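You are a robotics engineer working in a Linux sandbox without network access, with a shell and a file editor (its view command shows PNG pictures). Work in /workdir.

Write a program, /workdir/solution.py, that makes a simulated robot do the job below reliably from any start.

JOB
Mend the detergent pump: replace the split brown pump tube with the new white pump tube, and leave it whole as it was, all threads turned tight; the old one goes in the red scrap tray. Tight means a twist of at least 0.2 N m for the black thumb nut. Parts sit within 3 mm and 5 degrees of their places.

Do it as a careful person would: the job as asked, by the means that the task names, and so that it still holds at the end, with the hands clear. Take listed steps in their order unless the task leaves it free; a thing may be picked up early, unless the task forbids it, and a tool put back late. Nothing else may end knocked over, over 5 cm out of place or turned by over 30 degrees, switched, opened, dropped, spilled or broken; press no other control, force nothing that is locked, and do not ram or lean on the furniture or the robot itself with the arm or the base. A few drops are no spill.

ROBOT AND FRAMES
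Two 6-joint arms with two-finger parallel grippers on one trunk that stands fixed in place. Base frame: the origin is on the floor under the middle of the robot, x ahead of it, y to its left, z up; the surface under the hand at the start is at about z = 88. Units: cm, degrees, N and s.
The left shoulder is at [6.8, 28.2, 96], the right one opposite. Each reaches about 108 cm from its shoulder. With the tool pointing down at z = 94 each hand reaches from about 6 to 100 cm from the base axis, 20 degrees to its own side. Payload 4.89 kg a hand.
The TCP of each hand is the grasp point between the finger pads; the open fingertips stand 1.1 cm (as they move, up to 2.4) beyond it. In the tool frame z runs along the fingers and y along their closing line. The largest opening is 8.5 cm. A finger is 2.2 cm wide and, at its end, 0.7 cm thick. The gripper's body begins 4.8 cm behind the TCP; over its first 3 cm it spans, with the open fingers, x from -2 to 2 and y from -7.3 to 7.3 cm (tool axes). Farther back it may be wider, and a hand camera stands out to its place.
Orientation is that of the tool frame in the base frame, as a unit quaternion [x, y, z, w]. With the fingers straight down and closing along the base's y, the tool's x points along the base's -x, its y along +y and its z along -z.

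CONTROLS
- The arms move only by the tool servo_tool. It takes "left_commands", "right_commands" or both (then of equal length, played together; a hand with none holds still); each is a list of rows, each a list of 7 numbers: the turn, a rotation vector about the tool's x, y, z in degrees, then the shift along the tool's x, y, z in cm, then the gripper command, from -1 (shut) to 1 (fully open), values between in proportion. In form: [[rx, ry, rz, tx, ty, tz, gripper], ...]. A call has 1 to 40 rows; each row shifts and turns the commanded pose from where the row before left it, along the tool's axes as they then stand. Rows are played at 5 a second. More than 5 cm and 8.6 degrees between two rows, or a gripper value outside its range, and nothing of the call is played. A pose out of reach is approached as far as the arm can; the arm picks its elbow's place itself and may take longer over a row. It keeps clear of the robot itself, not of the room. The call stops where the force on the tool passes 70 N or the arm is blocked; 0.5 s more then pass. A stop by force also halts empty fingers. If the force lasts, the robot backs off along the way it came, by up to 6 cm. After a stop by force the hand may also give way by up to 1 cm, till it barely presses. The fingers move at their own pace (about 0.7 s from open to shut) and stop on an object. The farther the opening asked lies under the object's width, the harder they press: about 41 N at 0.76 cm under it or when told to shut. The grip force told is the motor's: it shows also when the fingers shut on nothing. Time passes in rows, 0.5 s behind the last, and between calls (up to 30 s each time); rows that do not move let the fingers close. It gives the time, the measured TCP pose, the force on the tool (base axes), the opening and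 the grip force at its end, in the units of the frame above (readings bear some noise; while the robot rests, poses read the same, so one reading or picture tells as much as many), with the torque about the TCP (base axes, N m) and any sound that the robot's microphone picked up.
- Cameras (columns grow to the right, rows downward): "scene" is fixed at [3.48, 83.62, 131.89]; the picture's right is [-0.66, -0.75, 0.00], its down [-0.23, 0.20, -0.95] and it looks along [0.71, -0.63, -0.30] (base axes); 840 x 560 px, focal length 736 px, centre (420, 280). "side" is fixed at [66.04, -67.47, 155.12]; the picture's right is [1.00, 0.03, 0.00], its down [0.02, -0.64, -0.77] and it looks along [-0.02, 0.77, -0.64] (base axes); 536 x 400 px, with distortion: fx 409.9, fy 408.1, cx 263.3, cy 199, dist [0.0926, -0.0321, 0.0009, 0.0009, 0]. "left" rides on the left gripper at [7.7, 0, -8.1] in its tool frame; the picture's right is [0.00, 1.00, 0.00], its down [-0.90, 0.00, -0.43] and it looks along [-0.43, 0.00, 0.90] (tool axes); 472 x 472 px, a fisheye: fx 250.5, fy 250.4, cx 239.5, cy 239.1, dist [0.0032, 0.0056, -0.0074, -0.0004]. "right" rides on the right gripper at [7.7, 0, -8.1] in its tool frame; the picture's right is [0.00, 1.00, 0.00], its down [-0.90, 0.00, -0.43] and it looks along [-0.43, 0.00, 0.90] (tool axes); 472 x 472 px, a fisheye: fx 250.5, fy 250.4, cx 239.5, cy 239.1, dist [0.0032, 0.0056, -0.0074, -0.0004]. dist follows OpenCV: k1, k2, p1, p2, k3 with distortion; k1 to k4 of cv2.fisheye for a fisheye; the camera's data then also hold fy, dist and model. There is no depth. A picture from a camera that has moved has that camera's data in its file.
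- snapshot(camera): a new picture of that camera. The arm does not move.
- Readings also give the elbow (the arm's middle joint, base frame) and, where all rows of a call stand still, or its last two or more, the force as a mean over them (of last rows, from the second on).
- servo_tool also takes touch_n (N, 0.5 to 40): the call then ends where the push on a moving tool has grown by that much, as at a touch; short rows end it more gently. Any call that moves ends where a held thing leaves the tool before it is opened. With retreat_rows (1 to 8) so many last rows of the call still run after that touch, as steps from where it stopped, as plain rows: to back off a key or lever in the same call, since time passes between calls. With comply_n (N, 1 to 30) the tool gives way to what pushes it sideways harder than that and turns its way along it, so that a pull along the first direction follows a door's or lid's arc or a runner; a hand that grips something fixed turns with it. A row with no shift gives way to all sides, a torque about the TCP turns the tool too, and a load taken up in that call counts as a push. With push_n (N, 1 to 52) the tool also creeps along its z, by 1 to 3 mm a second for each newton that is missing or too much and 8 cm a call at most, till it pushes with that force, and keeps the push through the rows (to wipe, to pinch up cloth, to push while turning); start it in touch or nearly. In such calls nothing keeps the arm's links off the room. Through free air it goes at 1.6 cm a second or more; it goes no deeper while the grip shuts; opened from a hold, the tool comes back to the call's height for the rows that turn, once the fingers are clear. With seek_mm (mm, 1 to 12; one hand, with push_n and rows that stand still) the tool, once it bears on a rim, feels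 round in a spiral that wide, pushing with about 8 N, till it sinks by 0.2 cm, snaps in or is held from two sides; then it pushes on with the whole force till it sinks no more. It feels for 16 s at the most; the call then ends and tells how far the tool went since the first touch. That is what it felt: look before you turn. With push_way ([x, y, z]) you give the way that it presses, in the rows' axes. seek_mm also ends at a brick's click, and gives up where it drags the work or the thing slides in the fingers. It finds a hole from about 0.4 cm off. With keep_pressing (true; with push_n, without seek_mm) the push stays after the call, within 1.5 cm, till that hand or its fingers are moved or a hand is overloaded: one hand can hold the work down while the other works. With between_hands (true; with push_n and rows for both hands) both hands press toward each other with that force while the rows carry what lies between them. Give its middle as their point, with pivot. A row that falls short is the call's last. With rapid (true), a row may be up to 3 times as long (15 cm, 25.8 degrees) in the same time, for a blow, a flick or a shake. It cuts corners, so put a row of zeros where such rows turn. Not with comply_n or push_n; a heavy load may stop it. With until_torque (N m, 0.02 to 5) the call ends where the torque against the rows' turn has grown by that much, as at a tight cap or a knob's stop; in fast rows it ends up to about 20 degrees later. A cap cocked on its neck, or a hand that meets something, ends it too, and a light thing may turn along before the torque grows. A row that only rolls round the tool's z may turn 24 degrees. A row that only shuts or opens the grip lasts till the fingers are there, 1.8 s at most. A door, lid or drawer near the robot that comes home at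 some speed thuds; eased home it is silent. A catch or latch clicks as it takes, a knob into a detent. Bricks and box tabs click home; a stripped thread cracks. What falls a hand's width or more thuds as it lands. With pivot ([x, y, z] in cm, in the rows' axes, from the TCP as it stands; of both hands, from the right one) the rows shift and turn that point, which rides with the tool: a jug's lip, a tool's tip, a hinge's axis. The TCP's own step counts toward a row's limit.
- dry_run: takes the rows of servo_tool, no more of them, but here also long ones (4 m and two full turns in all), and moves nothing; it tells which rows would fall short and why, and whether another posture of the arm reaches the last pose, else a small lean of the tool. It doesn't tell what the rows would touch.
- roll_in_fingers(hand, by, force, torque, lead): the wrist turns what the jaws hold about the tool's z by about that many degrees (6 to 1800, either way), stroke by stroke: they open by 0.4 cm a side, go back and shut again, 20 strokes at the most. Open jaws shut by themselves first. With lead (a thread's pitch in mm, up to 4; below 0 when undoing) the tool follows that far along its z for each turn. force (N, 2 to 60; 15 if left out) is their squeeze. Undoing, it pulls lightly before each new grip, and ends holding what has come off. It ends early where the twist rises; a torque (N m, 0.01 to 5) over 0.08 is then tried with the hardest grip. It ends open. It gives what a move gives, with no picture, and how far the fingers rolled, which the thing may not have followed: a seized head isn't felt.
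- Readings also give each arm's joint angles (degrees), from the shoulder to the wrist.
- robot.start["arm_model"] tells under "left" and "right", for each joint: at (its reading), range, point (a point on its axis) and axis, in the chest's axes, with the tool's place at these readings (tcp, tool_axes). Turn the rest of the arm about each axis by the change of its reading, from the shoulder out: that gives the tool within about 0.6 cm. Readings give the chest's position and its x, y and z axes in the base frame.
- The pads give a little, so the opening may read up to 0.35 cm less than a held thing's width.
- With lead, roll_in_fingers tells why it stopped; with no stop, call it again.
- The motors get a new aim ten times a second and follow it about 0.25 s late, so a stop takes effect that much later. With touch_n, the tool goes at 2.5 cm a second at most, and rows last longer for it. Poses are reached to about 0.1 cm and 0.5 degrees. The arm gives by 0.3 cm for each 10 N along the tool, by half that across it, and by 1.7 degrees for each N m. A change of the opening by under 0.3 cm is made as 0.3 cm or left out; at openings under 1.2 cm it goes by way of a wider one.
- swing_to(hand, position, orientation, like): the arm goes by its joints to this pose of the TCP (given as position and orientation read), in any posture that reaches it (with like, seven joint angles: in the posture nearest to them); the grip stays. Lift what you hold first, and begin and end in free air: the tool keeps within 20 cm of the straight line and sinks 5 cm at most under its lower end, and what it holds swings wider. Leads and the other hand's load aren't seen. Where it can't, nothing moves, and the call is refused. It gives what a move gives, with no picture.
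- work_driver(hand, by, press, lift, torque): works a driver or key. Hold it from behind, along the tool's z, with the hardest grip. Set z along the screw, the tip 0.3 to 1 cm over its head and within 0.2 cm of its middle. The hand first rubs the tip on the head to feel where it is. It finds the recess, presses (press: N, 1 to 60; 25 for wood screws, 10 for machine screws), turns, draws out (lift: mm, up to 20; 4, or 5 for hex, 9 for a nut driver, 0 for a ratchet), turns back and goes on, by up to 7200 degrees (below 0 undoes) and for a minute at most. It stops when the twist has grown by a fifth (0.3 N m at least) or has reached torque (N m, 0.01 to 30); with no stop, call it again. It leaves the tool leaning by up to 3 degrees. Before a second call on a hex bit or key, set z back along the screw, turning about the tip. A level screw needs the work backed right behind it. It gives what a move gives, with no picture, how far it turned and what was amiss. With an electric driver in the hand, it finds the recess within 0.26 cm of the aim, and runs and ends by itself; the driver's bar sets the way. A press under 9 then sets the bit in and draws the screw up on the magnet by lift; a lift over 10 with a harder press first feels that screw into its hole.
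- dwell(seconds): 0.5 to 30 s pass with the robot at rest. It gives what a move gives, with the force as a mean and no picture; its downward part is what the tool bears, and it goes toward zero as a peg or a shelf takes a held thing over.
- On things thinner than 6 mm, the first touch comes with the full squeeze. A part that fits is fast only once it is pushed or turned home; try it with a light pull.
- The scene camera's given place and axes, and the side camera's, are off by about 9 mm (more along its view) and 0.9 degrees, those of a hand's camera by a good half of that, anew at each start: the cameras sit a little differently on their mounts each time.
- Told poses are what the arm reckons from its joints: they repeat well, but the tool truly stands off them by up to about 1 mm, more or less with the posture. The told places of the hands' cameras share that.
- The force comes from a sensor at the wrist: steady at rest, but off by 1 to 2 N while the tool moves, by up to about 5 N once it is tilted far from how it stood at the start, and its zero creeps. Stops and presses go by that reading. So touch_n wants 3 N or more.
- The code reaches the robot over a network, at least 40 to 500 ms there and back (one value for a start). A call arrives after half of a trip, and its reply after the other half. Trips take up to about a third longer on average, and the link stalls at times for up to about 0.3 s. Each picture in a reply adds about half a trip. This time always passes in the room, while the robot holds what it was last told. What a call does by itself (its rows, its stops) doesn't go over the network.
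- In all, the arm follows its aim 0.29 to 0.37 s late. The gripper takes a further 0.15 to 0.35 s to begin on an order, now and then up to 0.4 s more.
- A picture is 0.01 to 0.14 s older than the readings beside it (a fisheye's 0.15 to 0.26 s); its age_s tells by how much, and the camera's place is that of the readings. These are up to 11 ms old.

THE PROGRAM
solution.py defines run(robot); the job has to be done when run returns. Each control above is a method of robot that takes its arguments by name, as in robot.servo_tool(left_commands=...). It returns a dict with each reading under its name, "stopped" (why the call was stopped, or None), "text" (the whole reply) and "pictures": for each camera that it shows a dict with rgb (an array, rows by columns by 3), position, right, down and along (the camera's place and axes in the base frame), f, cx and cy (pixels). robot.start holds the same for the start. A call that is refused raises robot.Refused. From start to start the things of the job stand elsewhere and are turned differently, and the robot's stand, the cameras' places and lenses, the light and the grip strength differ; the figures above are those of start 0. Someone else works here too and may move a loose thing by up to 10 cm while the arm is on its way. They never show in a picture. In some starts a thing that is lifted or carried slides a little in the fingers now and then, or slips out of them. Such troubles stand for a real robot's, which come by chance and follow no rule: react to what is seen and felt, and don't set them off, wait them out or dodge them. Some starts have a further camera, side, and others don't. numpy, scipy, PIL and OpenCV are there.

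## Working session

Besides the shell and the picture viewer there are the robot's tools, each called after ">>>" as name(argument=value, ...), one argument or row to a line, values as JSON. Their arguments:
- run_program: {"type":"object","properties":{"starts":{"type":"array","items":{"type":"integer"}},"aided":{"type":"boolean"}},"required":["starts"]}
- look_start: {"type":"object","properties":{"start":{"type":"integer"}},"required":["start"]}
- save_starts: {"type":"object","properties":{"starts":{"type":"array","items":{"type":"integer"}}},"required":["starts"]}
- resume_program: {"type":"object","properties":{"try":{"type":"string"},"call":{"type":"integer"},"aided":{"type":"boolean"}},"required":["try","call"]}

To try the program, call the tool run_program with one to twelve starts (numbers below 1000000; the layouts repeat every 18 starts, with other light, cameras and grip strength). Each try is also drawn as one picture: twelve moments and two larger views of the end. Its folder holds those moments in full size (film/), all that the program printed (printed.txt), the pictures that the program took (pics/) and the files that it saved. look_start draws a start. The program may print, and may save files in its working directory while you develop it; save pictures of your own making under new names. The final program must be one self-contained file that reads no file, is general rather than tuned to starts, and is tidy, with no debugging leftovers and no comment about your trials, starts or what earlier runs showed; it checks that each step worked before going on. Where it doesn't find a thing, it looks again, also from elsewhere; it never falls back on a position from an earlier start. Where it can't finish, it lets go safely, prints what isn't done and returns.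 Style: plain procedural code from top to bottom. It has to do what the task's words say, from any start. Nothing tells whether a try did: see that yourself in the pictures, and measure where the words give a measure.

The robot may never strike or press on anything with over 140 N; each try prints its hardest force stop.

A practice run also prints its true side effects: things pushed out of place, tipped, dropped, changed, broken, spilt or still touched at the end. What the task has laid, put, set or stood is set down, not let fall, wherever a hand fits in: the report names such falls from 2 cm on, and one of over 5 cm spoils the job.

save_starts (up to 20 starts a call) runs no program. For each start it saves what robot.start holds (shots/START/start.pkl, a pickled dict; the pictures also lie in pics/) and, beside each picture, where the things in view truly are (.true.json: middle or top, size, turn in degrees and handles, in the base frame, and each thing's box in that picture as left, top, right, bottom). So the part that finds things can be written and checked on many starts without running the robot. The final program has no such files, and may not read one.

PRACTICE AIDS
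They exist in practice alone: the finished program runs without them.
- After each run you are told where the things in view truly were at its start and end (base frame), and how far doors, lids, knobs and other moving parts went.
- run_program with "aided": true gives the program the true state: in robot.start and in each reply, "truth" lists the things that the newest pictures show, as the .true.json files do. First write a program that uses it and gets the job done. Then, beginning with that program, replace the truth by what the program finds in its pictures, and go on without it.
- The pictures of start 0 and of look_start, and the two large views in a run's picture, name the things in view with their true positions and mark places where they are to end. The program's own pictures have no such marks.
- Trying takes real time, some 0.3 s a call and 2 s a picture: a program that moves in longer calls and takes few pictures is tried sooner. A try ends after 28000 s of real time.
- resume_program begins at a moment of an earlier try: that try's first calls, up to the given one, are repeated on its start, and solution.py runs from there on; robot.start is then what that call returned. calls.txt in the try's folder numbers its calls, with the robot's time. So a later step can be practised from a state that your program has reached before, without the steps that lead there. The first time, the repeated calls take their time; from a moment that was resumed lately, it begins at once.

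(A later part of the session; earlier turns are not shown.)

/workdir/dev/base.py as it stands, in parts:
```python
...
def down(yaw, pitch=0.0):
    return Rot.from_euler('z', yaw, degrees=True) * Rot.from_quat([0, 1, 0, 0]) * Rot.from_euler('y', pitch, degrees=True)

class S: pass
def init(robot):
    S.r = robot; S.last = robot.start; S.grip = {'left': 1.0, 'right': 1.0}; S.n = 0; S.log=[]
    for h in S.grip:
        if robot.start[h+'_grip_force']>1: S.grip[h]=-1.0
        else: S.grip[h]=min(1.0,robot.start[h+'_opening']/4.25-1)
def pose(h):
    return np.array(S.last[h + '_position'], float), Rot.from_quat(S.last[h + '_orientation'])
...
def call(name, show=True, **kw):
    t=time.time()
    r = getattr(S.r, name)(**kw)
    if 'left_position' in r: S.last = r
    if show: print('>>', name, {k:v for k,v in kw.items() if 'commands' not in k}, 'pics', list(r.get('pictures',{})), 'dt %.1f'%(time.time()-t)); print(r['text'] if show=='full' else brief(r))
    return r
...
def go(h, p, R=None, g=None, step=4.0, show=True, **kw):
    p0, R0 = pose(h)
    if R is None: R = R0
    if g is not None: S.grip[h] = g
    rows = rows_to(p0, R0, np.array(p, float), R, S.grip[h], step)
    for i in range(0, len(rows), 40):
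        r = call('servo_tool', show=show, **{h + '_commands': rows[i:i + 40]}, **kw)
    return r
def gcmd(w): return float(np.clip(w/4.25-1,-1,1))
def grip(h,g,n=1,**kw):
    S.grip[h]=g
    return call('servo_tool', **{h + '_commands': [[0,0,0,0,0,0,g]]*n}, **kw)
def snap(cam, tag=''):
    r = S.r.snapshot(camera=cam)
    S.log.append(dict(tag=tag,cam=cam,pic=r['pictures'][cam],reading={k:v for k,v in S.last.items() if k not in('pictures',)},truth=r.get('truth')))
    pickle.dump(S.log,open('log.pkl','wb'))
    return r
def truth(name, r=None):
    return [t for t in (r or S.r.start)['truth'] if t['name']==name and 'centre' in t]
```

```bash
cd /workdir; cat > dev/sheet.py <<'E'
import sys,cv2,numpy as np,glob
def sheet(files,out,cols=3,scale=1.0,crop=None):
    ims=[]
    for f in files:
        i=cv2.imread(f) if isinstance(f,str) else f
        if crop: i=i[crop[1]:crop[3],crop[0]:crop[2]]
        i=cv2.resize(i,None,fx=scale,fy=scale,interpolation=cv2.INTER_CUBIC if scale>1 else cv2.INTER_AREA)
        if isinstance(f,str): cv2.putText(i,f.split('/')[-1][:-4],(5,18),0,0.6,(0,255,255),1)
        ims.append(i)
    H=max(i.shape[0] for i in ims);W=max(i.shape[1] for i in ims)
    ims=[cv2.copyMakeBorder(i,0,H-i.shape[0],0,W-i.shape[1],cv2.BORDER_CONSTANT) for i in ims]
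    while len(ims)%cols: ims.append(np.zeros_like(ims[0]))
    cv2.imwrite(out,np.vstack([np.hstack(ims[i:i+cols]) for i in range(0,len(ims),cols)]))
if __name__=='__main__':
    out,cols,scale=sys.argv[1],int(sys.argv[2]),float(sys.argv[3])
    sheet(sys.argv[4:],out,cols,scale)
E
cd runs/002_start0/pics; python3 ../../../dev/sheet.py ../../../pics/a.png 2 1.8 004_left.png 007_left.png 009_left.png 014_left.png;  python3 ../../../dev/sheet.py ../../../pics/b.png 3 1.2 002_left.png 017_left.png 019_left.png 022_left.png 024_left.png 027_left.png 029_left.png
```

```text
(no output)
```

View /workdir/pics/a.png

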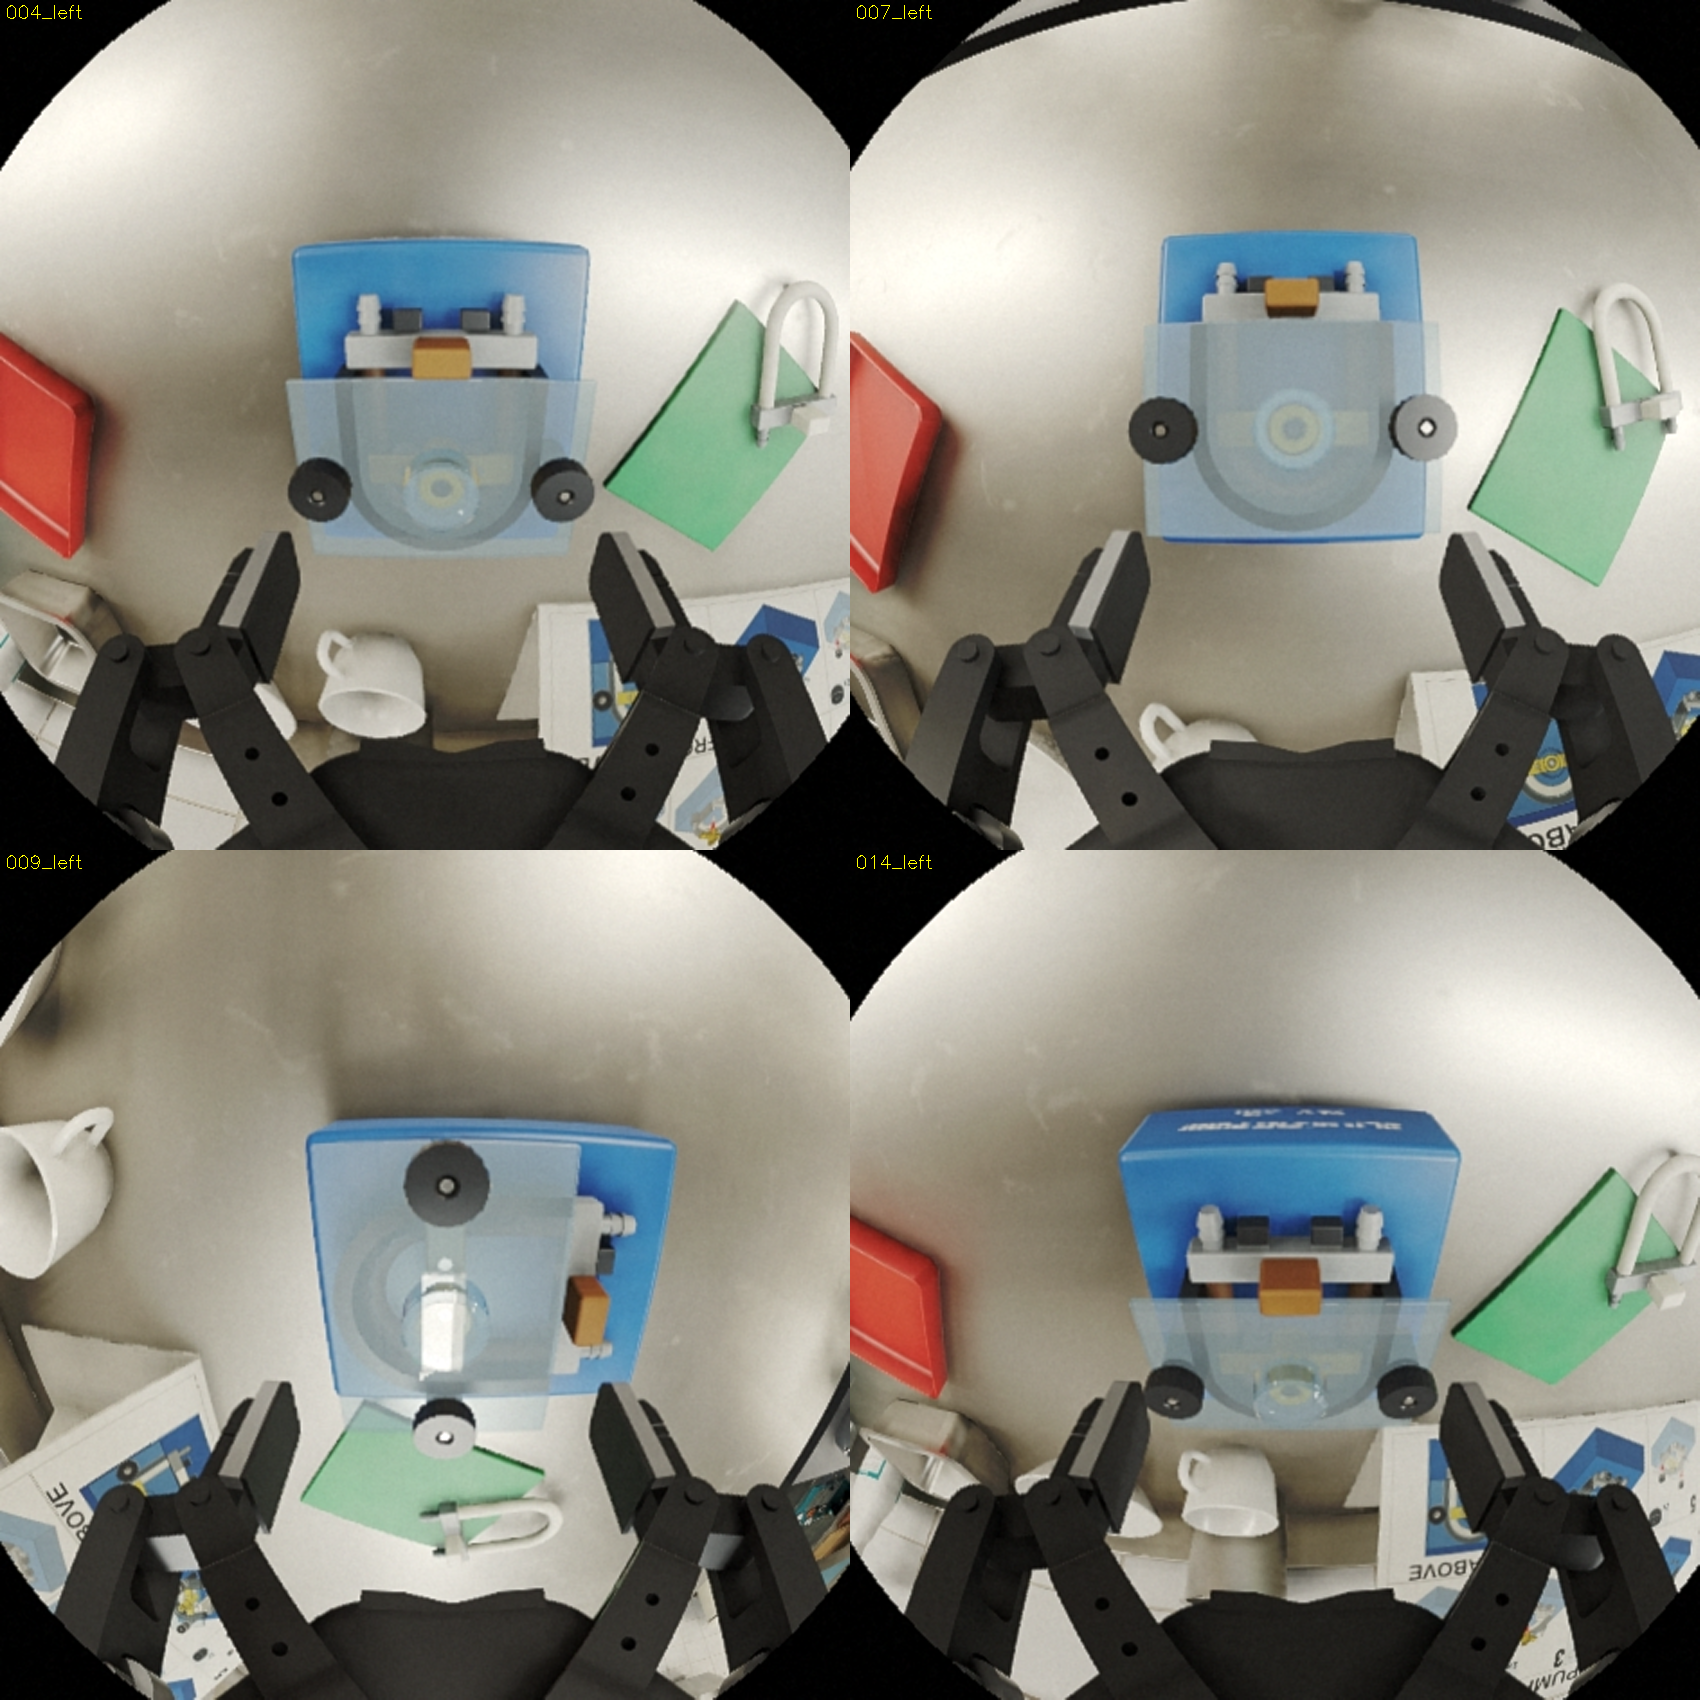

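View /workdir/pics/b.png

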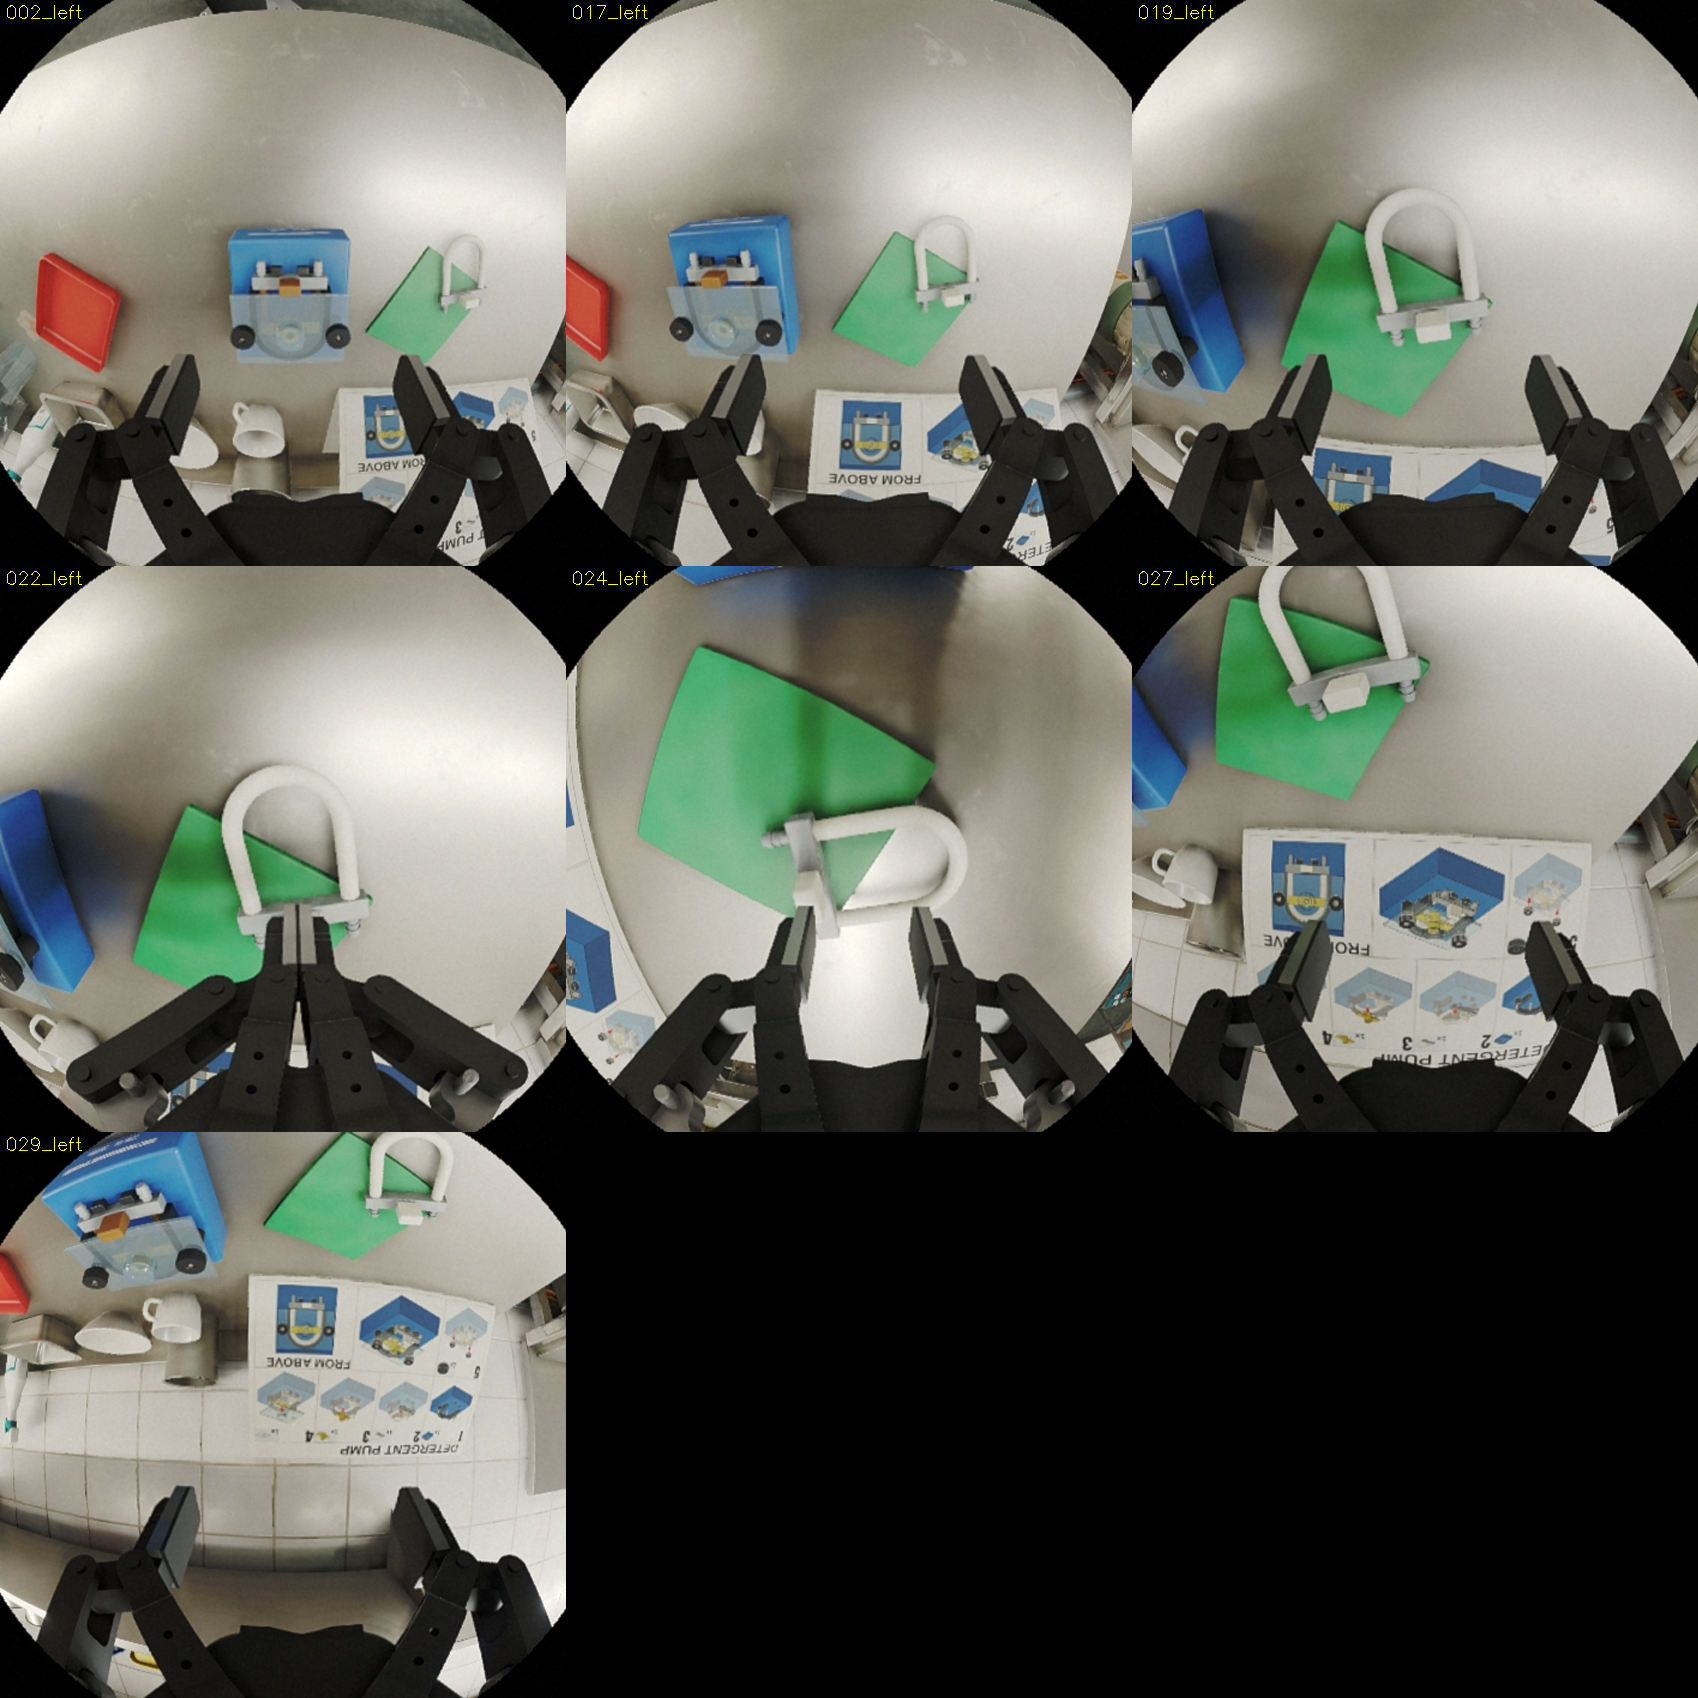

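```bash
cd /workdir; cat > dev/e2.py <<'E'
def run(robot):
    init(robot)
    nuts=[np.array(t['centre']) for t in truth('black thumb nut')]
    go('left',[50,25,95],down(0),g=-1)
    call('dwell',seconds=1.0)
    call('dwell',seconds=1.0)
    grip('left',-1,3)
    go('left',[50,25,91.5],down(0))
    go('left',[50,25,89.5],down(0),step=0.1,touch_n=3)
    call('dwell',seconds=1.0)
    grip('left',-1,3)
    go('left',[50,25,93],down(0),g=gcmd(3.0))
    go('left',[50,25,91.5],down(0))
    go('left',[50,25,89.5],down(0),step=0.1,touch_n=3)
    call('dwell',seconds=1.0)
    go('left',[50,25,104],down(0),g=gcmd(4.2))
    n=max(nuts,key=lambda p:p[1])
    go('left',[n[0],n[1],102],down(0))
    go('left',[n[0],n[1],102],down(0))
    snap('left')
    go('left',[n[0],n[1],98.3],down(0),step=0.5,touch_n=5)
    go('left',[n[0],n[1],98.3],down(0))
    snap('left')
    grip('left',-1,2)
    snap('left')
    r=call('roll_in_fingers',hand='left',by=-360,force=40,lead=-1.0,torque=0.6)
    print(r['truth'])
    snap('left');snap('scene')
    r=call('roll_in_fingers',hand='left',by=-1800,force=15,lead=-1.0)
    snap('left');r=snap('scene'); print(truth('black thumb nut',r))
E
cat dev/base.py dev/e2.py > solution.py
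```

```text
(no output)
```

>>> run_program(
  starts=[0],
  aided=true,
)

```text
start 0: the program ran to its end; ended at 137 s after 27 calls; force stops 0; side effects: none; picture: runs/003_start0/film.png
truly, at the start (base frame, cm): detergent pump middle [68.1, 15.8, 92.5], turned -89.0 degrees; new white pump tube middle [64.7, 39.8, 90.5], turned 101.0 degrees; pump rotor middle [70.3, 15.8, 94.8], turned -89.0 degrees; clear pump cover middle [70.3, 15.8, 96.3], turned -89.0 degrees; black thumb nut middle [70.2, 21.0, 96.3], turned -89.0 degrees; black thumb nut middle [70.4, 10.6, 96.3], turned -89.0 degrees; split brown pump tube middle [69.0, 15.8, 94.9], turned -89.0 degrees; red scrap tray top [72.9, -19.1, 88.4], turned -120.0 degrees; red scrap tray middle [72.9, -19.1, 89.4], turned -120.0 degrees; spoon drawer middle [49.6, -10.0, 73.7], slid to 0.0 (shut 0.0, open 36.8); spares board middle [71.7, 35.9, 88.4], turned -119.0 degrees
truly, at the end (base frame, cm): detergent pump middle [68.1, 15.8, 92.5], turned -89.0 degrees; new white pump tube middle [64.7, 39.8, 90.5], turned 101.0 degrees; pump rotor middle [70.3, 15.9, 94.8], turned -89.0 degrees; clear pump cover middle [70.3, 15.9, 96.3], turned -89.0 degrees; black thumb nut middle [70.2, 21.1, 96.7], turned 50.0 degrees; black thumb nut middle [70.4, 10.7, 96.3], turned -89.0 degrees; split brown pump tube middle [69.0, 15.8, 94.9], turned -89.0 degrees; red scrap tray top [72.9, -19.1, 88.4], turned -120.0 degrees; spares board middle [71.7, 35.9, 88.4], turned -119.0 degrees; coffee cup middle [91.8, 10.3, 91.3], turned -148.0 degrees; cutlery pot middle [102.5, 11.0, 94.5], turned -90.0 degrees; detergent pump leaflet middle [97.0, 44.2, 101.3], turned -93.0 degrees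; fork drawer middle [49.6, 39.3, 73.7], slid to 0.0 (shut 0.0, open 36.8); soup bowl middle [97.5, -4.5, 90.7], turned 64.0 degrees; red scrap tray middle [72.9, -19.1, 89.4], turned -120.0 degrees; spoon drawer middle [49.6, -10.0, 73.7], slid to 0.0 (shut 0.0, open 36.8)
truly, parts that move: spoon drawer slides from 0 (shut) to 368 (open) mm: 0 at the start, 0 to 0 on the way, 0 at the end; fork drawer slides from 0 (shut) to 368 (open) mm: 0 at the start, 0 to 0 on the way, 0 at the end
 96.3], 'size': [12.8, 9.2, 2.2], 'yaw': -89.0, 'tilt': 0, 'foot_top_z': [95.2, 97.4]}, {'name': 'black thumb nut', 'centre': [70.2, 21.0, 96.4], 'size': [2.7, 2.7, 1.5], 'yaw': -89.0, 'tilt': 0, 'foot_top_z': [95.7, 97.2]}, {'name': 'black thumb nut', 'centre': [70.4, 10.6, 96.3], 'size': [2.7, 2.7, 1.5], 'yaw': -89.0, 'tilt': 0, 'foot_top_z': [95.6, 97.1]}, {'name': 'split brown pump tube', 'centre': [69.0, 15.8, 94.9], 'size': [8.0, 9.6, 3.4], 'yaw': -89.0, 'tilt': 0, 'foot_top_z': [93.2, 96.6]}, {'name': 'red scrap tray', 'top': [72.9, -19.1, 88.4], 'size': [13.8, 15.8], 'yaw': -120.0}, {'name': 'spares board', 'centre': [71.7, 35.9, 88.4], 'size': [13.0, 15.0, 0.8], 'yaw': -119.0, 'tilt': 0, 'foot_top_z': [88.0, 88.8]}, {'name': 'coffee cup', 'centre': [91.8, 10.3, 91.3], 'size': [11.2, 8.4, 6.6], 'yaw': -148.0, 'tilt': 0, 'foot_top_z': [88.0, 94.6]}, {'name': 'cutlery pot', 'centre': [102.5, 11.0, 94.5], 'size': [10.6, 10.6, 13.0], 'yaw': -90.0, 'tilt': 0, 'foot_top_z': [88.0, 101.0]}, {'name': 'detergent pump leaflet', 'centre': [97.0, 44.2, 101.3], 'size': [42.0, 19.3, 26.5], 'yaw': -93.0, 'tilt': 0, 'foot_top_z': [88.0, 114.5]}, {'name': 'fork drawer', 'centre': [49.6, 39.3, 73.7], 'handles': [[29.7, 39.3, 75.8]], 'moves': 'slides', 'axis': [-1.0, 0.0, 0.0], 'now': 0.0, 'shut_open':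 [0.0, 36.8]}, {'name': 'soup bowl', 'centre': [97.5, -4.5, 90.7], 'size': [16.0, 16.0, 5.5], 'yaw': 64.0, 'tilt': 0, 'foot_top_z': [88.0, 93.5]}, {'name': 'red scrap tray', 'centre': [72.9, -19.1, 89.4], 'size': [15.0, 17.0, 2.8], 'yaw': -120.0, 'tilt': 0, 'foot_top_z': [88.0, 90.8]}, {'name': 'spoon drawer', 'centre': [49.6, -10.0, 73.7], 'handles': [[29.7, -10.0, 75.8]], 'moves': 'slides', 'axis': [-1.0, 0.0, 0.0], 'now': 0.0, 'shut_open': [0.0, 36.8]}]
>> roll_in_fingers {'hand': 'left', 'by': -1800, 'force': 15, 'lead': -1.0} pics [] dt 89.1
   clock: 136.4 | left_position: [70.12, 21.04, 98.89] | left_orientation: [0.939, -0.344, 0.003, -0.004] | left_force: [0.2, 0.2, -0.3] | left_mean force: [0.3, 0.08, -0.48] | left_wrist_torque: [-0.02, 0.03, 0.0] | left_opening: 4.08 | left_grip_force: 0.1 | left_joint angles: [6.8, 25.7, 0.0, 81.1, 107.1, 90.3, 146.5] | fingers rolled: -860.0 | strokes: 6
[{'name': 'black thumb nut', 'centre': [70.2, 21.1, 96.7], 'size': [2.7, 2.7, 1.5], 'yaw': 50.0, 'tilt': 0, 'foot_top_z': [95.9, 97.4]}, {'name': 'black thumb nut', 'centre': [70.4, 10.7, 96.3], 'size': [2.7, 2.7, 1.5], 'yaw': -89.0, 'tilt': 0, 'foot_top_z': [95.6, 97.1]}]
```

```bash
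cd /workdir; d=$(ls -d runs/* | tail -1); echo $d; cut -c1-700 $d/printed.txt | sed 's/| left joints allow.*//; s/left_//g'
```

```text
runs/003_start0
>> servo_tool {} pics [] dt 1.9
   clock: 2.1 | position: [50.03, 24.99, 94.97] | orientation: [0.002, 1.0, 0.002, 0.001] | force: [-0.2, 0.4, 0.4] | wrist_torque: [-0.07, -0.04, 0.01] | opening: 0.0 | grip_force: 32.8 | joint angles: [4.7, 1.5, 0.0, 118.0, 119.6, 90.2, 4.5] 
>> dwell {'seconds': 1.0} pics [] dt 1.3
   clock: 3.6 | position: [50.01, 25.0, 94.98] | orientation: [0.002, 1.0, 0.001, 0.002] | force: [0.0, 0.2, -0.2] | mean force: [0.0, 0.25, -0.08] | wrist_torque: [-0.03, 0.01, 0.0] | opening: 0.0 | grip_force: 33.1 | joint angles: [4.7, 1.4, 0.0, 118.1, 119.8, 90.1, 4.5]
>> dwell {'seconds': 1.0} pics [] dt 1.3
   clock: 5.2 | position: [50.01, 25.0, 94.98] | orientation: [0.002, 1.0, 0.001, 0.002] | force: [-0.1, 0.4, -0.1] | mean force: [-0.03, 0.22, -0.11] | wrist_torque: [-0.06, 0.0, 0.0] | opening: 0.0 | grip_force: 33.1 | joint angles: [4.7, 1.4, 0.0, 118.1, 119.8, 90.1, 4.5]
>> servo_tool {} pics [] dt 2.3
   clock: 6.5 | position: [50.01, 25.0, 94.98] | orientation: [0.002, 1.0, 0.001, 0.002] | force: [-0.2, 0.2, -0.1] | mean force: [-0.04, 0.22, -0.11] | wrist_torque: [-0.04, -0.02, 0.0] | opening: 0.0 | grip_force: 32.9 | joint angles: [4.7, 1.4, 0.0, 118.1, 119.8, 90.1, 4.5] 
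>> servo_tool {} pics [] dt 0.8
   clock: 7.4 | position: [50.02, 25.0, 91.57] | orientation: [-0.003, 1.0, -0.003, -0.001] | force: [-0.1, 0.1, 0.0] | wrist_torque: [-0.02, 0.01, 0.01] | opening: 0.0 | grip_force: 32.9 | joint angles: [4.5, 4.4, 0.0, 120.8, 125.1, 89.7, 4.8] 
>> servo_tool {'touch_n': 3} pics [] dt 2.9
   clock: 10.7 | position: [50.01, 25.01, 90.3] | orientation: [-0.002, 1.0, -0.002, -0.001] | force: [0.1, 0.2, 1.3] | wrist_torque: [-0.06, 0.07, 0.01] | opening: 0.0 | grip_force: 32.3 | joint angles: [4.5, 5.5, 0.0, 121.9, 127.3, 89.8, 4.7] 
>> dwell {'seconds': 1.0} pics [] dt 2.0
   clock: 12.3 | position: [50.01, 25.01, 90.31] | orientation: [-0.002, 1.0, -0.002, 0.0] | force: [0.0, 0.3, 0.8] | mean force: [0.09, 0.1, 0.97] | wrist_torque: [-0.05, 0.01, 0.01] | opening: 0.0 | grip_force: 33.1 | joint angles: [4.5, 5.5, 0.0, 121.9, 127.3, 89.8, 4.7]
>> servo_tool {} pics [] dt 1.2
   clock: 13.5 | position: [50.01, 25.01, 90.31] | orientation: [-0.002, 1.0, -0.002, 0.0] | force: [0.2, -0.1, 1.0] | mean force: [0.13, 0.17, 0.97] | wrist_torque: [0.0, 0.03, 0.0] | opening: 0.0 | grip_force: 33.1 | joint angles: [4.5, 5.5, 0.0, 121.9, 127.3, 89.8, 4.7] 
>> servo_tool {} pics [] dt 1.2
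   clock: 15.0 | position: [49.95, 24.97, 93.03] | orientation: [0.003, 1.0, 0.004, -0.001] | force: [-0.1, -0.7, 0.6] | wrist_torque: [0.1, -0.02, -0.02] | opening: 3.0 | grip_force: 0.0 | joint angles: [4.9, 3.1, 0.0, 119.6, 122.6, 90.5, 4.6] 
>> servo_tool {} pics [] dt 0.7
   clock: 15.9 | position: [50.0, 24.97, 91.47] | orientation: [-0.002, 1.0, -0.002, 0.0] | force: [-0.3, -0.2, 0.5] | wrist_torque: [0.03, -0.03, 0.01] | opening: 3.0 | grip_force: 0.0 | joint angles: [4.6, 4.4, 0.0, 121.0, 125.4, 89.8, 4.8] 
>> servo_tool {'touch_n': 3} pics [] dt 3.0
   clock: 19.3 | position: [49.98, 24.99, 90.29] | orientation: [-0.002, 1.0, -0.001, 0.0] | force: [-0.3, 0.0, 0.8] | wrist_torque: [-0.01, -0.03, 0.01] | opening: 3.0 | grip_force: 0.1 | joint angles: [4.5, 5.5, 0.0, 121.9, 127.3, 89.9, 4.7] 
>> dwell {'seconds': 1.0} pics [] dt 1.1
   clock: 20.8 | position: [49.98, 24.99, 90.29] | orientation: [-0.002, 1.0, -0.002, 0.0] | force: [-0.4, 0.0, 0.3] | mean force: [-0.32, 0.1, 0.55] | wrist_torque: [0.01, -0.04, 0.01] | opening: 3.0 | grip_force: 0.0 | joint angles: [4.5, 5.5, 0.0, 121.9, 127.4, 89.8, 4.7]
>> servo_tool {} pics [] dt 1.1
   clock: 22.3 | position: [49.98, 24.98, 104.01] | orientation: [0.003, 1.0, 0.001, 0.002] | force: [-0.5, -0.2, -0.6] | wrist_torque: [0.03, -0.07, -0.01] | opening: 4.2 | grip_force: 0.1 | joint angles: [4.7, -3.7, 0.0, 108.8, 105.4, 90.1, 4.4] 
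>> servo_tool {} pics [] dt 2.6
   clock: 24.2 | position: [70.2, 20.98, 101.9] | orientation: [-0.002, 1.0, 0.003, -0.003] | force: [0.0, -0.3, 0.3] | wrist_torque: [0.04, 0.01, -0.01] | opening: 4.2 | grip_force: 0.1 | joint angles: [6.8, 25.2, 0.0, 77.0, 101.9, 90.3, 7.0] 
>> servo_tool {} pics [] dt 1.2
   clock: 25.1 | position: [70.17, 21.02, 102.03] | orientation: [0.003, 1.0, -0.001, 0.002] | force: [0.4, -0.4, -0.1] | wrist_torque: [0.05, 0.07, -0.01] | opening: 4.2 | grip_force: 0.0 | joint angles: [6.6, 24.7, 0.0, 77.6, 102.6, 89.9, 6.4] 
>> servo_tool {'touch_n': 5} pics [] dt 2.7
   clock: 27.4 | position: [70.19, 21.02, 98.25] | orientation: [-0.002, 1.0, -0.001, 0.001] | force: [0.1, -0.1, 1.0] | wrist_torque: [0.02, 0.03, 0.01] | opening: 4.2 | grip_force: 0.0 | joint angles: [6.6, 26.1, 0.0, 81.3, 107.5, 89.9, 6.9] 
>> servo_tool {} pics [] dt 1.5
   clock: 28.3 | position: [70.18, 21.02, 98.34] | orientation: [-0.002, 1.0, -0.001, 0.001] | force: [-0.3, -0.2, 1.1] | wrist_torque: [0.03, -0.03, 0.02] | opening: 4.2 | grip_force: 0.1 | joint angles: [6.6, 26.1, 0.0, 81.2, 107.4, 89.9, 6.9] 
>> servo_tool {} pics [] dt 3.0
   clock: 30.1 | position: [70.18, 21.02, 98.36] | orientation: [0.001, 1.0, -0.001, 0.001] | force: [0.1, 0.1, 0.8] | mean force: [-0.05, -0.51, 0.84] | wrist_torque: [-0.02, 0.04, 0.09] | opening: 2.67 | grip_force: 41.0 | joint angles: [6.6, 26.1, 0.0, 81.2, 107.4, 90.0, 6.6] 
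>> roll_in_fingers {'hand': 'left', 'by': -360, 'force': 40, 'lead': -1.0, 'torque': 0.6} pics [] dt 66.1
   clock: 68.4 | position: [70.09, 21.03, 98.47] | orientation: [0.002, 1.0, -0.004, -0.003] | force: [-0.2, -0.3, 0.2] | mean force: [0.04, -0.19, 0.21] | wrist_torque: [0.04, -0.03, -0.01] | opening: 4.08 | grip_force: 0.0 | joint angles: [6.4, 26.0, 0.0, 81.0, 106.8, 89.4, 6.2] | fingers rolled: -360.0 | strokes: 4
[{'name': 'detergent pump', 'centre': [68.1, 15.8, 92.5], 'size': [13.2, 15.6, 9.0], 'yaw': -89.0, 'tilt': 0, 'foot_top_z': [88.0, 97.0]}, {'name': 'new white pump tube', 'centre': [64.7, 39.8, 90.5], 'size': [8.0, 9.6, 3.4], 'yaw': 101.0, 'tilt': 0, 'foot_top_z': [88.8, 92.2]}, {'name': 'pump rotor', 'centre': [70.3, 15.9, 94.8], 'size': [6.6, 1.9, 3.2], 'yaw': -89.0, 'tilt': 0, 'foot_top_z': [93.2, 96.4]}, {'name': 'clear pump cover', 'centre': [70.3, 15.8, 96.3], 'size': [12.8, 9.2, 2.2], 'yaw': -89.0, 'tilt': 0, 'foot_top_z': [95.2, 97.4]}, {'name': 'black thumb nut', 'centre': [70.2, 21.0, 96.4], 'size': [2.7, 2.7, 1.5], 'yaw': -89.0, 'tilt': 0, 'foot_top_z': [95.7, 97.2]}, {'name': 'bl
>> roll_in_fingers {'hand': 'left', 'by': -1800, 'force': 15, 'lead': -1.0} pics [] dt 89.1
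   clock: 136.4 | position: [70.12, 21.04, 98.89] | orientation: [0.939, -0.344, 0.003, -0.004] | force: [0.2, 0.2, -0.3] | mean force: [0.3, 0.08, -0.48] | wrist_torque: [-0.02, 0.03, 0.0] | opening: 4.08 | grip_force: 0.1 | joint angles: [6.8, 25.7, 0.0, 81.1, 107.1, 90.3, 146.5] | fingers rolled: -860.0 | strokes: 6
[{'name': 'black thumb nut', 'centre': [70.2, 21.1, 96.7], 'size': [2.7, 2.7, 1.5], 'yaw': 50.0, 'tilt': 0, 'foot_top_z': [95.9, 97.4]}, {'name': 'black thumb nut', 'centre': [70.4, 10.7, 96.3], 'size': [2.7, 2.7, 1.5], 'yaw': -89.0, 'tilt': 0, 'foot_top_z': [95.6, 97.1]}]
```

```bash
cd /workdir; cat > dev/e3.py <<'E'
def run(robot):
    init(robot)
    for i in range(6):
        r=call('roll_in_fingers',hand='left',by=-1800,force=15,lead=-1.0)
        print(truth('black thumb nut',r))
        if r['left_grip_force']>2: break
    print(r.keys())
    S.grip['left']=-1
    snap('left');snap('scene')
E
cat dev/base.py dev/e3.py > solution.py
cat > dev/pr.sh <<'E'
#!/bin/bash
d=${1:-$(ls -d /workdir/runs/* | tail -1)}; echo $d; sed 's/| left joints allow[^|]*//; s/left_//g; s/| joint angles: \[[^]]*\]//; s/ pics \[\]//' $d/printed.txt | cut -c1-${2:-420}
E
chmod +x dev/pr.sh
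```

```text
(no output)
```

>>> resume_program(
  try="003_start0",
  call=25,
  aided=true,
)

```text
start 0: the program ran to its end; ended at 231 s after 4 calls; force stops 0; side effects: dp nut0 is still touched; picture: runs/004_start0/film.png
truly, at the start (base frame, cm): detergent pump middle [68.1, 15.8, 92.5], turned -89.0 degrees; new white pump tube middle [64.7, 39.8, 90.5], turned 101.0 degrees; pump rotor middle [70.3, 15.8, 94.8], turned -89.0 degrees; clear pump cover middle [70.3, 15.8, 96.3], turned -89.0 degrees; black thumb nut middle [70.2, 21.0, 96.3], turned -89.0 degrees; black thumb nut middle [70.4, 10.6, 96.3], turned -89.0 degrees; split brown pump tube middle [69.0, 15.8, 94.9], turned -89.0 degrees; red scrap tray top [72.9, -19.1, 88.4], turned -120.0 degrees; red scrap tray middle [72.9, -19.1, 89.4], turned -120.0 degrees; spoon drawer middle [49.6, -10.0, 73.7], slid to 0.0 (shut 0.0, open 36.8); spares board middle [71.7, 35.9, 88.4], turned -119.0 degrees
truly, at the end (base frame, cm): detergent pump middle [68.1, 15.8, 92.5], turned -89.0 degrees; new white pump tube middle [64.7, 39.8, 90.5], turned 101.0 degrees; pump rotor middle [70.3, 15.9, 94.8], turned -89.0 degrees; clear pump cover middle [70.3, 15.9, 96.3], turned -89.0 degrees; black thumb nut middle [70.2, 21.1, 97.5], turned 50.0 degrees; black thumb nut middle [70.4, 10.7, 96.3], turned -89.0 degrees; split brown pump tube middle [69.0, 15.8, 94.9], turned -89.0 degrees; red scrap tray top [72.9, -19.1, 88.4], turned -120.0 degrees; spares board middle [71.7, 35.9, 88.4], turned -119.0 degrees; coffee cup middle [91.8, 10.3, 91.3], turned -148.0 degrees; cutlery pot middle [102.5, 11.0, 94.5], turned -90.0 degrees; detergent pump leaflet middle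 [97.0, 44.2, 101.3], turned -93.0 degrees; fork drawer middle [49.6, 39.3, 73.7], slid to 0.0 (shut 0.0, open 36.8); red scrap tray middle [72.9, -19.1, 89.4], turned -120.0 degrees; soup bowl middle [97.5, -4.5, 90.7], turned 64.0 degrees; spoon drawer middle [49.6, -10.0, 73.7], slid to 0.0 (shut 0.0, open 36.8)
truly, parts that move: spoon drawer slides from 0 (shut) to 368 (open) mm: 0 at the start, 0 to 0 on the way, 0 at the end; fork drawer slides from 0 (shut) to 368 (open) mm: 0 at the start, 0 to 0 on the way, 0 at the end
>> roll_in_fingers {'hand': 'left', 'by': -1800, 'force': 15, 'lead': -1.0} pics [] dt 78.5
   clock: 198.9 | left_position: [70.13, 21.05, 99.14] | left_orientation: [0.94, -0.342, -0.001, 0.007] | left_force: [-0.2, 0.6, 0.1] | left_mean force: [-0.03, 0.64, 0.09] | left_wrist_torque: [-0.08, -0.03, 0.0] | left_opening: 4.08 | left_grip_force: 0.1 | left_joint angles: [6.3, 25.8, 0.0, 80.2, 105.8, 89.2, 146.3] | fingers rolled: -720.0 | strokes: 5
[{'name': 'black thumb nut', 'centre': [70.2, 21.1, 96.9], 'size': [2.7, 2.7, 1.5], 'yaw': 50.0, 'tilt': 0, 'foot_top_z': [96.1, 97.6]}, {'name': 'black thumb nut', 'centre': [70.4, 10.7, 96.3], 'size': [2.7, 2.7, 1.5], 'yaw': -89.0, 'tilt': 0, 'foot_top_z': [95.6, 97.1]}]
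>> roll_in_fingers {'hand': 'left', 'by': -1800, 'force': 15, 'lead': -1.0} pics [] dt 35.3
   clock: 230.7 | left_position: [70.15, 21.03, 99.81] | left_orientation: [0.94, -0.342, 0.002, 0.002] | left_force: [0.0, 0.8, -0.3] | left_wrist_torque: [-0.11, 0.0, 0.01] | left_opening: 2.67 | left_grip_force: 40.6 | left_joint angles: [6.6, 25.4, 0.0, 80.0, 105.6, 89.7, 146.5] | fingers rolled: -360.0 | strokes: 3 | stopped: it has come off its thread and is still held
[{'name': 'black thumb nut', 'centre': [70.2, 21.1, 97.5], 'size': [2.7, 2.7, 1.5], 'yaw': 50.0, 'tilt': 1, 'foot_top_z': [96.7, 98.3]}, {'name': 'black thumb nut', 'centre': [70.4, 10.7, 96.3], 'size': [2.7, 2.7, 1.5], 'yaw': -89.0, 'tilt': 0, 'foot_top_z': [95.6, 97.1]}]
dict_keys(['stopped', 'text', 'clock', 'left_position', 'left_orientation', 'left_force', 'left_wrist_torque', 'left_opening', 'left_grip_force', 'left_joint angles', 'left_elbow', 'right_position', 'right_orientation', 'right_force', 'right_wrist_torque', 'right_opening', 'right_grip_force', 'right_joint angles', 'right_elbow', 'chest position', 'chest axes', 'fingers rolled', 'strokes', 'truth', 'pictures'])
```

```bash
cd /workdir; tail -5 runs/004_start0/calls.txt; cat > dev/e4.py <<'E'
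def here(h='left'): return pose(h)[0]
def rel(d,h='left',**kw): return go(h,here(h)+np.array(d,float),**kw)
def yaw_of(h='left'):
    x=pose(h)[1].apply([-1,0,0]); return np.degrees(np.arctan2(x[1],x[0]))
def roll(by,lead=0.0,h='left',step=24,**kw):
    n=int(np.ceil(abs(by)/step))
    return call('servo_tool',**{h+'_commands':[[0,0,by/n,0,0,lead*by/360/n,S.grip[h]]]*n},**kw)
def T(name,r=None): print('      T',[(t['centre'],t['yaw'],t['tilt']) for t in truth(name,r or S.last)])
def run(robot):
    init(robot)
    rel([0,0,3],step=0.5); snap('left','nut held'); 
    rel([0,0,3]); roll(140); snap('left','nut held')
    go('left',[52,28,95],down(0)); snap('left','nut held')
    go('left',[52,28,91.3],down(0)); go('left',[52,28,90],down(0),step=0.1,touch_n=3)
    T('black thumb nut')
    grip('left',gcmd(4.2)); rel([0,0,4]); snap('left','nut on table'); T('black thumb nut')
    go('left',[52,28,104],down(0))
    n=np.array([70.4,10.67,96.3])
    go('left',[n[0],n[1],102],down(0)); snap('left')
    roll(150)
    R=pose('left')[1]
    go('left',[n[0],n[1],98.3],down(-150),step=1)
    for i in range(9):
        grip('left',-1)
        if i==0:
            for k in range(4): roll(-8,0.1,step=4)
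            roll(-268,0.1)
        else: roll(-300,0.1)
        z=here()[2]
        r=rel([0,0,0.25],step=0.1)
        T('black thumb nut')
        if r['left_force'][2]>-2.5: break
        rel([0,0,-0.25],step=0.1)
        grip('left',gcmd(3.6))
        roll(300)
        go('left',[n[0],n[1],z],down(-150))
    rel([0,0,3],step=0.5); snap('left','nut held'); T('detergent pump')
E
cat dev/base.py dev/e4.py > solution.py
```

```text
25 136.4 s roll_in_fingers
26 198.9 s roll_in_fingers
27 230.7 s roll_in_fingers
28 230.8 s snapshot
29 230.9 s snapshot
```

>>> resume_program(
  try="004_start0",
  call=27,
  aided=true,
)

```text
start 0: the program ran to its end; ended at 351 s after 75 calls; force stops 0; side effects: dp nut1 is still touched; picture: runs/005_start0/film.png
truly, at the start (base frame, cm): detergent pump middle [68.1, 15.8, 92.5], turned -89.0 degrees; new white pump tube middle [64.7, 39.8, 90.5], turned 101.0 degrees; pump rotor middle [70.3, 15.8, 94.8], turned -89.0 degrees; clear pump cover middle [70.3, 15.8, 96.3], turned -89.0 degrees; black thumb nut middle [70.2, 21.0, 96.3], turned -89.0 degrees; black thumb nut middle [70.4, 10.6, 96.3], turned -89.0 degrees; split brown pump tube middle [69.0, 15.8, 94.9], turned -89.0 degrees; red scrap tray top [72.9, -19.1, 88.4], turned -120.0 degrees; red scrap tray middle [72.9, -19.1, 89.4], turned -120.0 degrees; spoon drawer middle [49.6, -10.0, 73.7], slid to 0.0 (shut 0.0, open 36.8); spares board middle [71.7, 35.9, 88.4], turned -119.0 degrees
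truly, at the end (base frame, cm): detergent pump middle [68.1, 15.8, 92.5], turned -89.0 degrees; new white pump tube middle [64.7, 39.8, 90.5], turned 101.0 degrees; pump rotor middle [70.3, 15.9, 94.8], turned -89.0 degrees; clear pump cover middle [70.3, 15.8, 96.3], turned -89.0 degrees; black thumb nut middle [52.1, 28.0, 88.7], turned -90.0 degrees; black thumb nut middle [70.3, 10.7, 100.2], turned 158.0 degrees; split brown pump tube middle [69.0, 15.8, 94.9], turned -89.0 degrees; red scrap tray top [72.9, -19.1, 88.4], turned -120.0 degrees; coffee cup middle [91.8, 10.3, 91.3], turned -148.0 degrees; spares board middle [71.7, 35.9, 88.4], turned -119.0 degrees; red scrap tray middle [72.9, -19.1, 89.4], turned -120.0 degrees; cutlery pot middle [102.5, 11.0, 94.5], turned -90.0 degrees; soup bowl middle [97.5, -4.5, 90.7], turned 64.0 degrees; spoon drawer middle [49.6, -10.0, 73.7], slid to 0.0 (shut 0.0, open 36.8); detergent pump leaflet middle [97.0, 44.2, 101.3], turned -93.0 degrees
truly, parts that move: spoon drawer slides from 0 (shut) to 368 (open) mm: 0 at the start, 0 to 0 on the way, 0 at the end; fork drawer slides from 0 (shut) to 368 (open) mm: 0 at the start, 0 to 0 on the way, 0 at the end
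 allow a turn about the tool's z of: [340.0, -10.0]
>> servo_tool {} pics [] dt 3.1
   clock: 342.5 | left_position: [70.41, 10.69, 99.12] | left_orientation: [0.965, 0.26, 0.0, -0.002] | left_force: [0.0, 0.5, 0.0] | left_wrist_torque: [-0.06, 0.0, 0.02] | left_opening: 3.6 | left_grip_force: 0.0 | left_joint angles: [15.2, 31.5, 0.0, 71.6, 103.0, 90.1, -134.6] | left joints allow a turn about the tool's z of: [40.0, -310.0]
>> servo_tool {} pics [] dt 1.7
   clock: 343.4 | left_position: [70.4, 10.68, 99.12] | left_orientation: [0.966, 0.257, 0.0, -0.002] | left_force: [0.0, 0.4, 0.2] | left_wrist_torque: [-0.05, -0.01, 0.02] | left_opening: 3.6 | left_grip_force: 0.1 | left_joint angles: [15.2, 31.5, 0.0, 71.6, 103.0, 90.1, -135.0] | left joints allow a turn about the tool's z of: [40.0, -310.0]
>> servo_tool {} pics [] dt 2.4
   clock: 344.6 | left_position: [70.41, 10.67, 99.13] | left_orientation: [0.966, 0.257, 0.0, -0.002] | left_force: [0.9, -0.3, 0.6] | left_mean force: [0.45, 0.06, 0.38] | left_wrist_torque: [-0.04, 0.04, 0.02] | left_opening: 2.67 | left_grip_force: 40.7 | left_joint angles: [15.2, 31.5, 0.0, 71.6, 103.0, 90.1, -135.0] | left joints allow a turn about the tool's z of: [40.0, -310.0]
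>> servo_tool {} pics [] dt 10.4
   clock: 347.9 | left_position: [70.42, 10.64, 99.23] | left_orientation: [0.966, -0.257, 0.001, 0.002] | left_force: [-2.4, -2.0, 0.4] | left_wrist_torque: [-0.08, -0.03, 0.02] | left_opening: 2.67 | left_grip_force: 41.3 | left_joint angles: [15.1, 31.4, 0.0, 71.7, 103.2, 89.7, 165.3] | left joints allow a turn about the tool's z of: [340.0, -10.0]
>> servo_tool {} pics [] dt 3.0
   clock: 349.2 | left_position: [70.42, 10.63, 99.44] | left_orientation: [0.966, -0.26, 0.001, 0.001] | left_force: [-0.1, 0.2, 0.1] | left_wrist_torque: [-0.03, -0.02, 0.03] | left_opening: 2.67 | left_grip_force: 41.1 | left_joint angles: [15.1, 31.3, 0.0, 71.6, 103.0, 89.8, 165.1] | left joints allow a turn about the tool's z of: [340.0, -10.0]
      T [([52.1, 28.0, 88.7], -90.0, 0), ([70.4, 10.7, 97.2], 158.0, 0)]
>> servo_tool {} pics [] dt 3.3
   clock: 351.0 | left_position: [70.37, 10.67, 102.43] | left_orientation: [0.966, -0.26, 0.001, 0.001] | left_force: [-0.1, 0.1, -0.5] | left_wrist_torque: [-0.01, -0.03, 0.0] | left_opening: 2.67 | left_grip_force: 40.9 | left_joint angles: [15.1, 30.4, 0.0, 68.5, 99.1, 89.8, 165.0] | left joints allow a turn about the tool's z of: [340.0, -10.0]
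      T [([68.1, 15.8, 92.5], -89.0, 0)]
```

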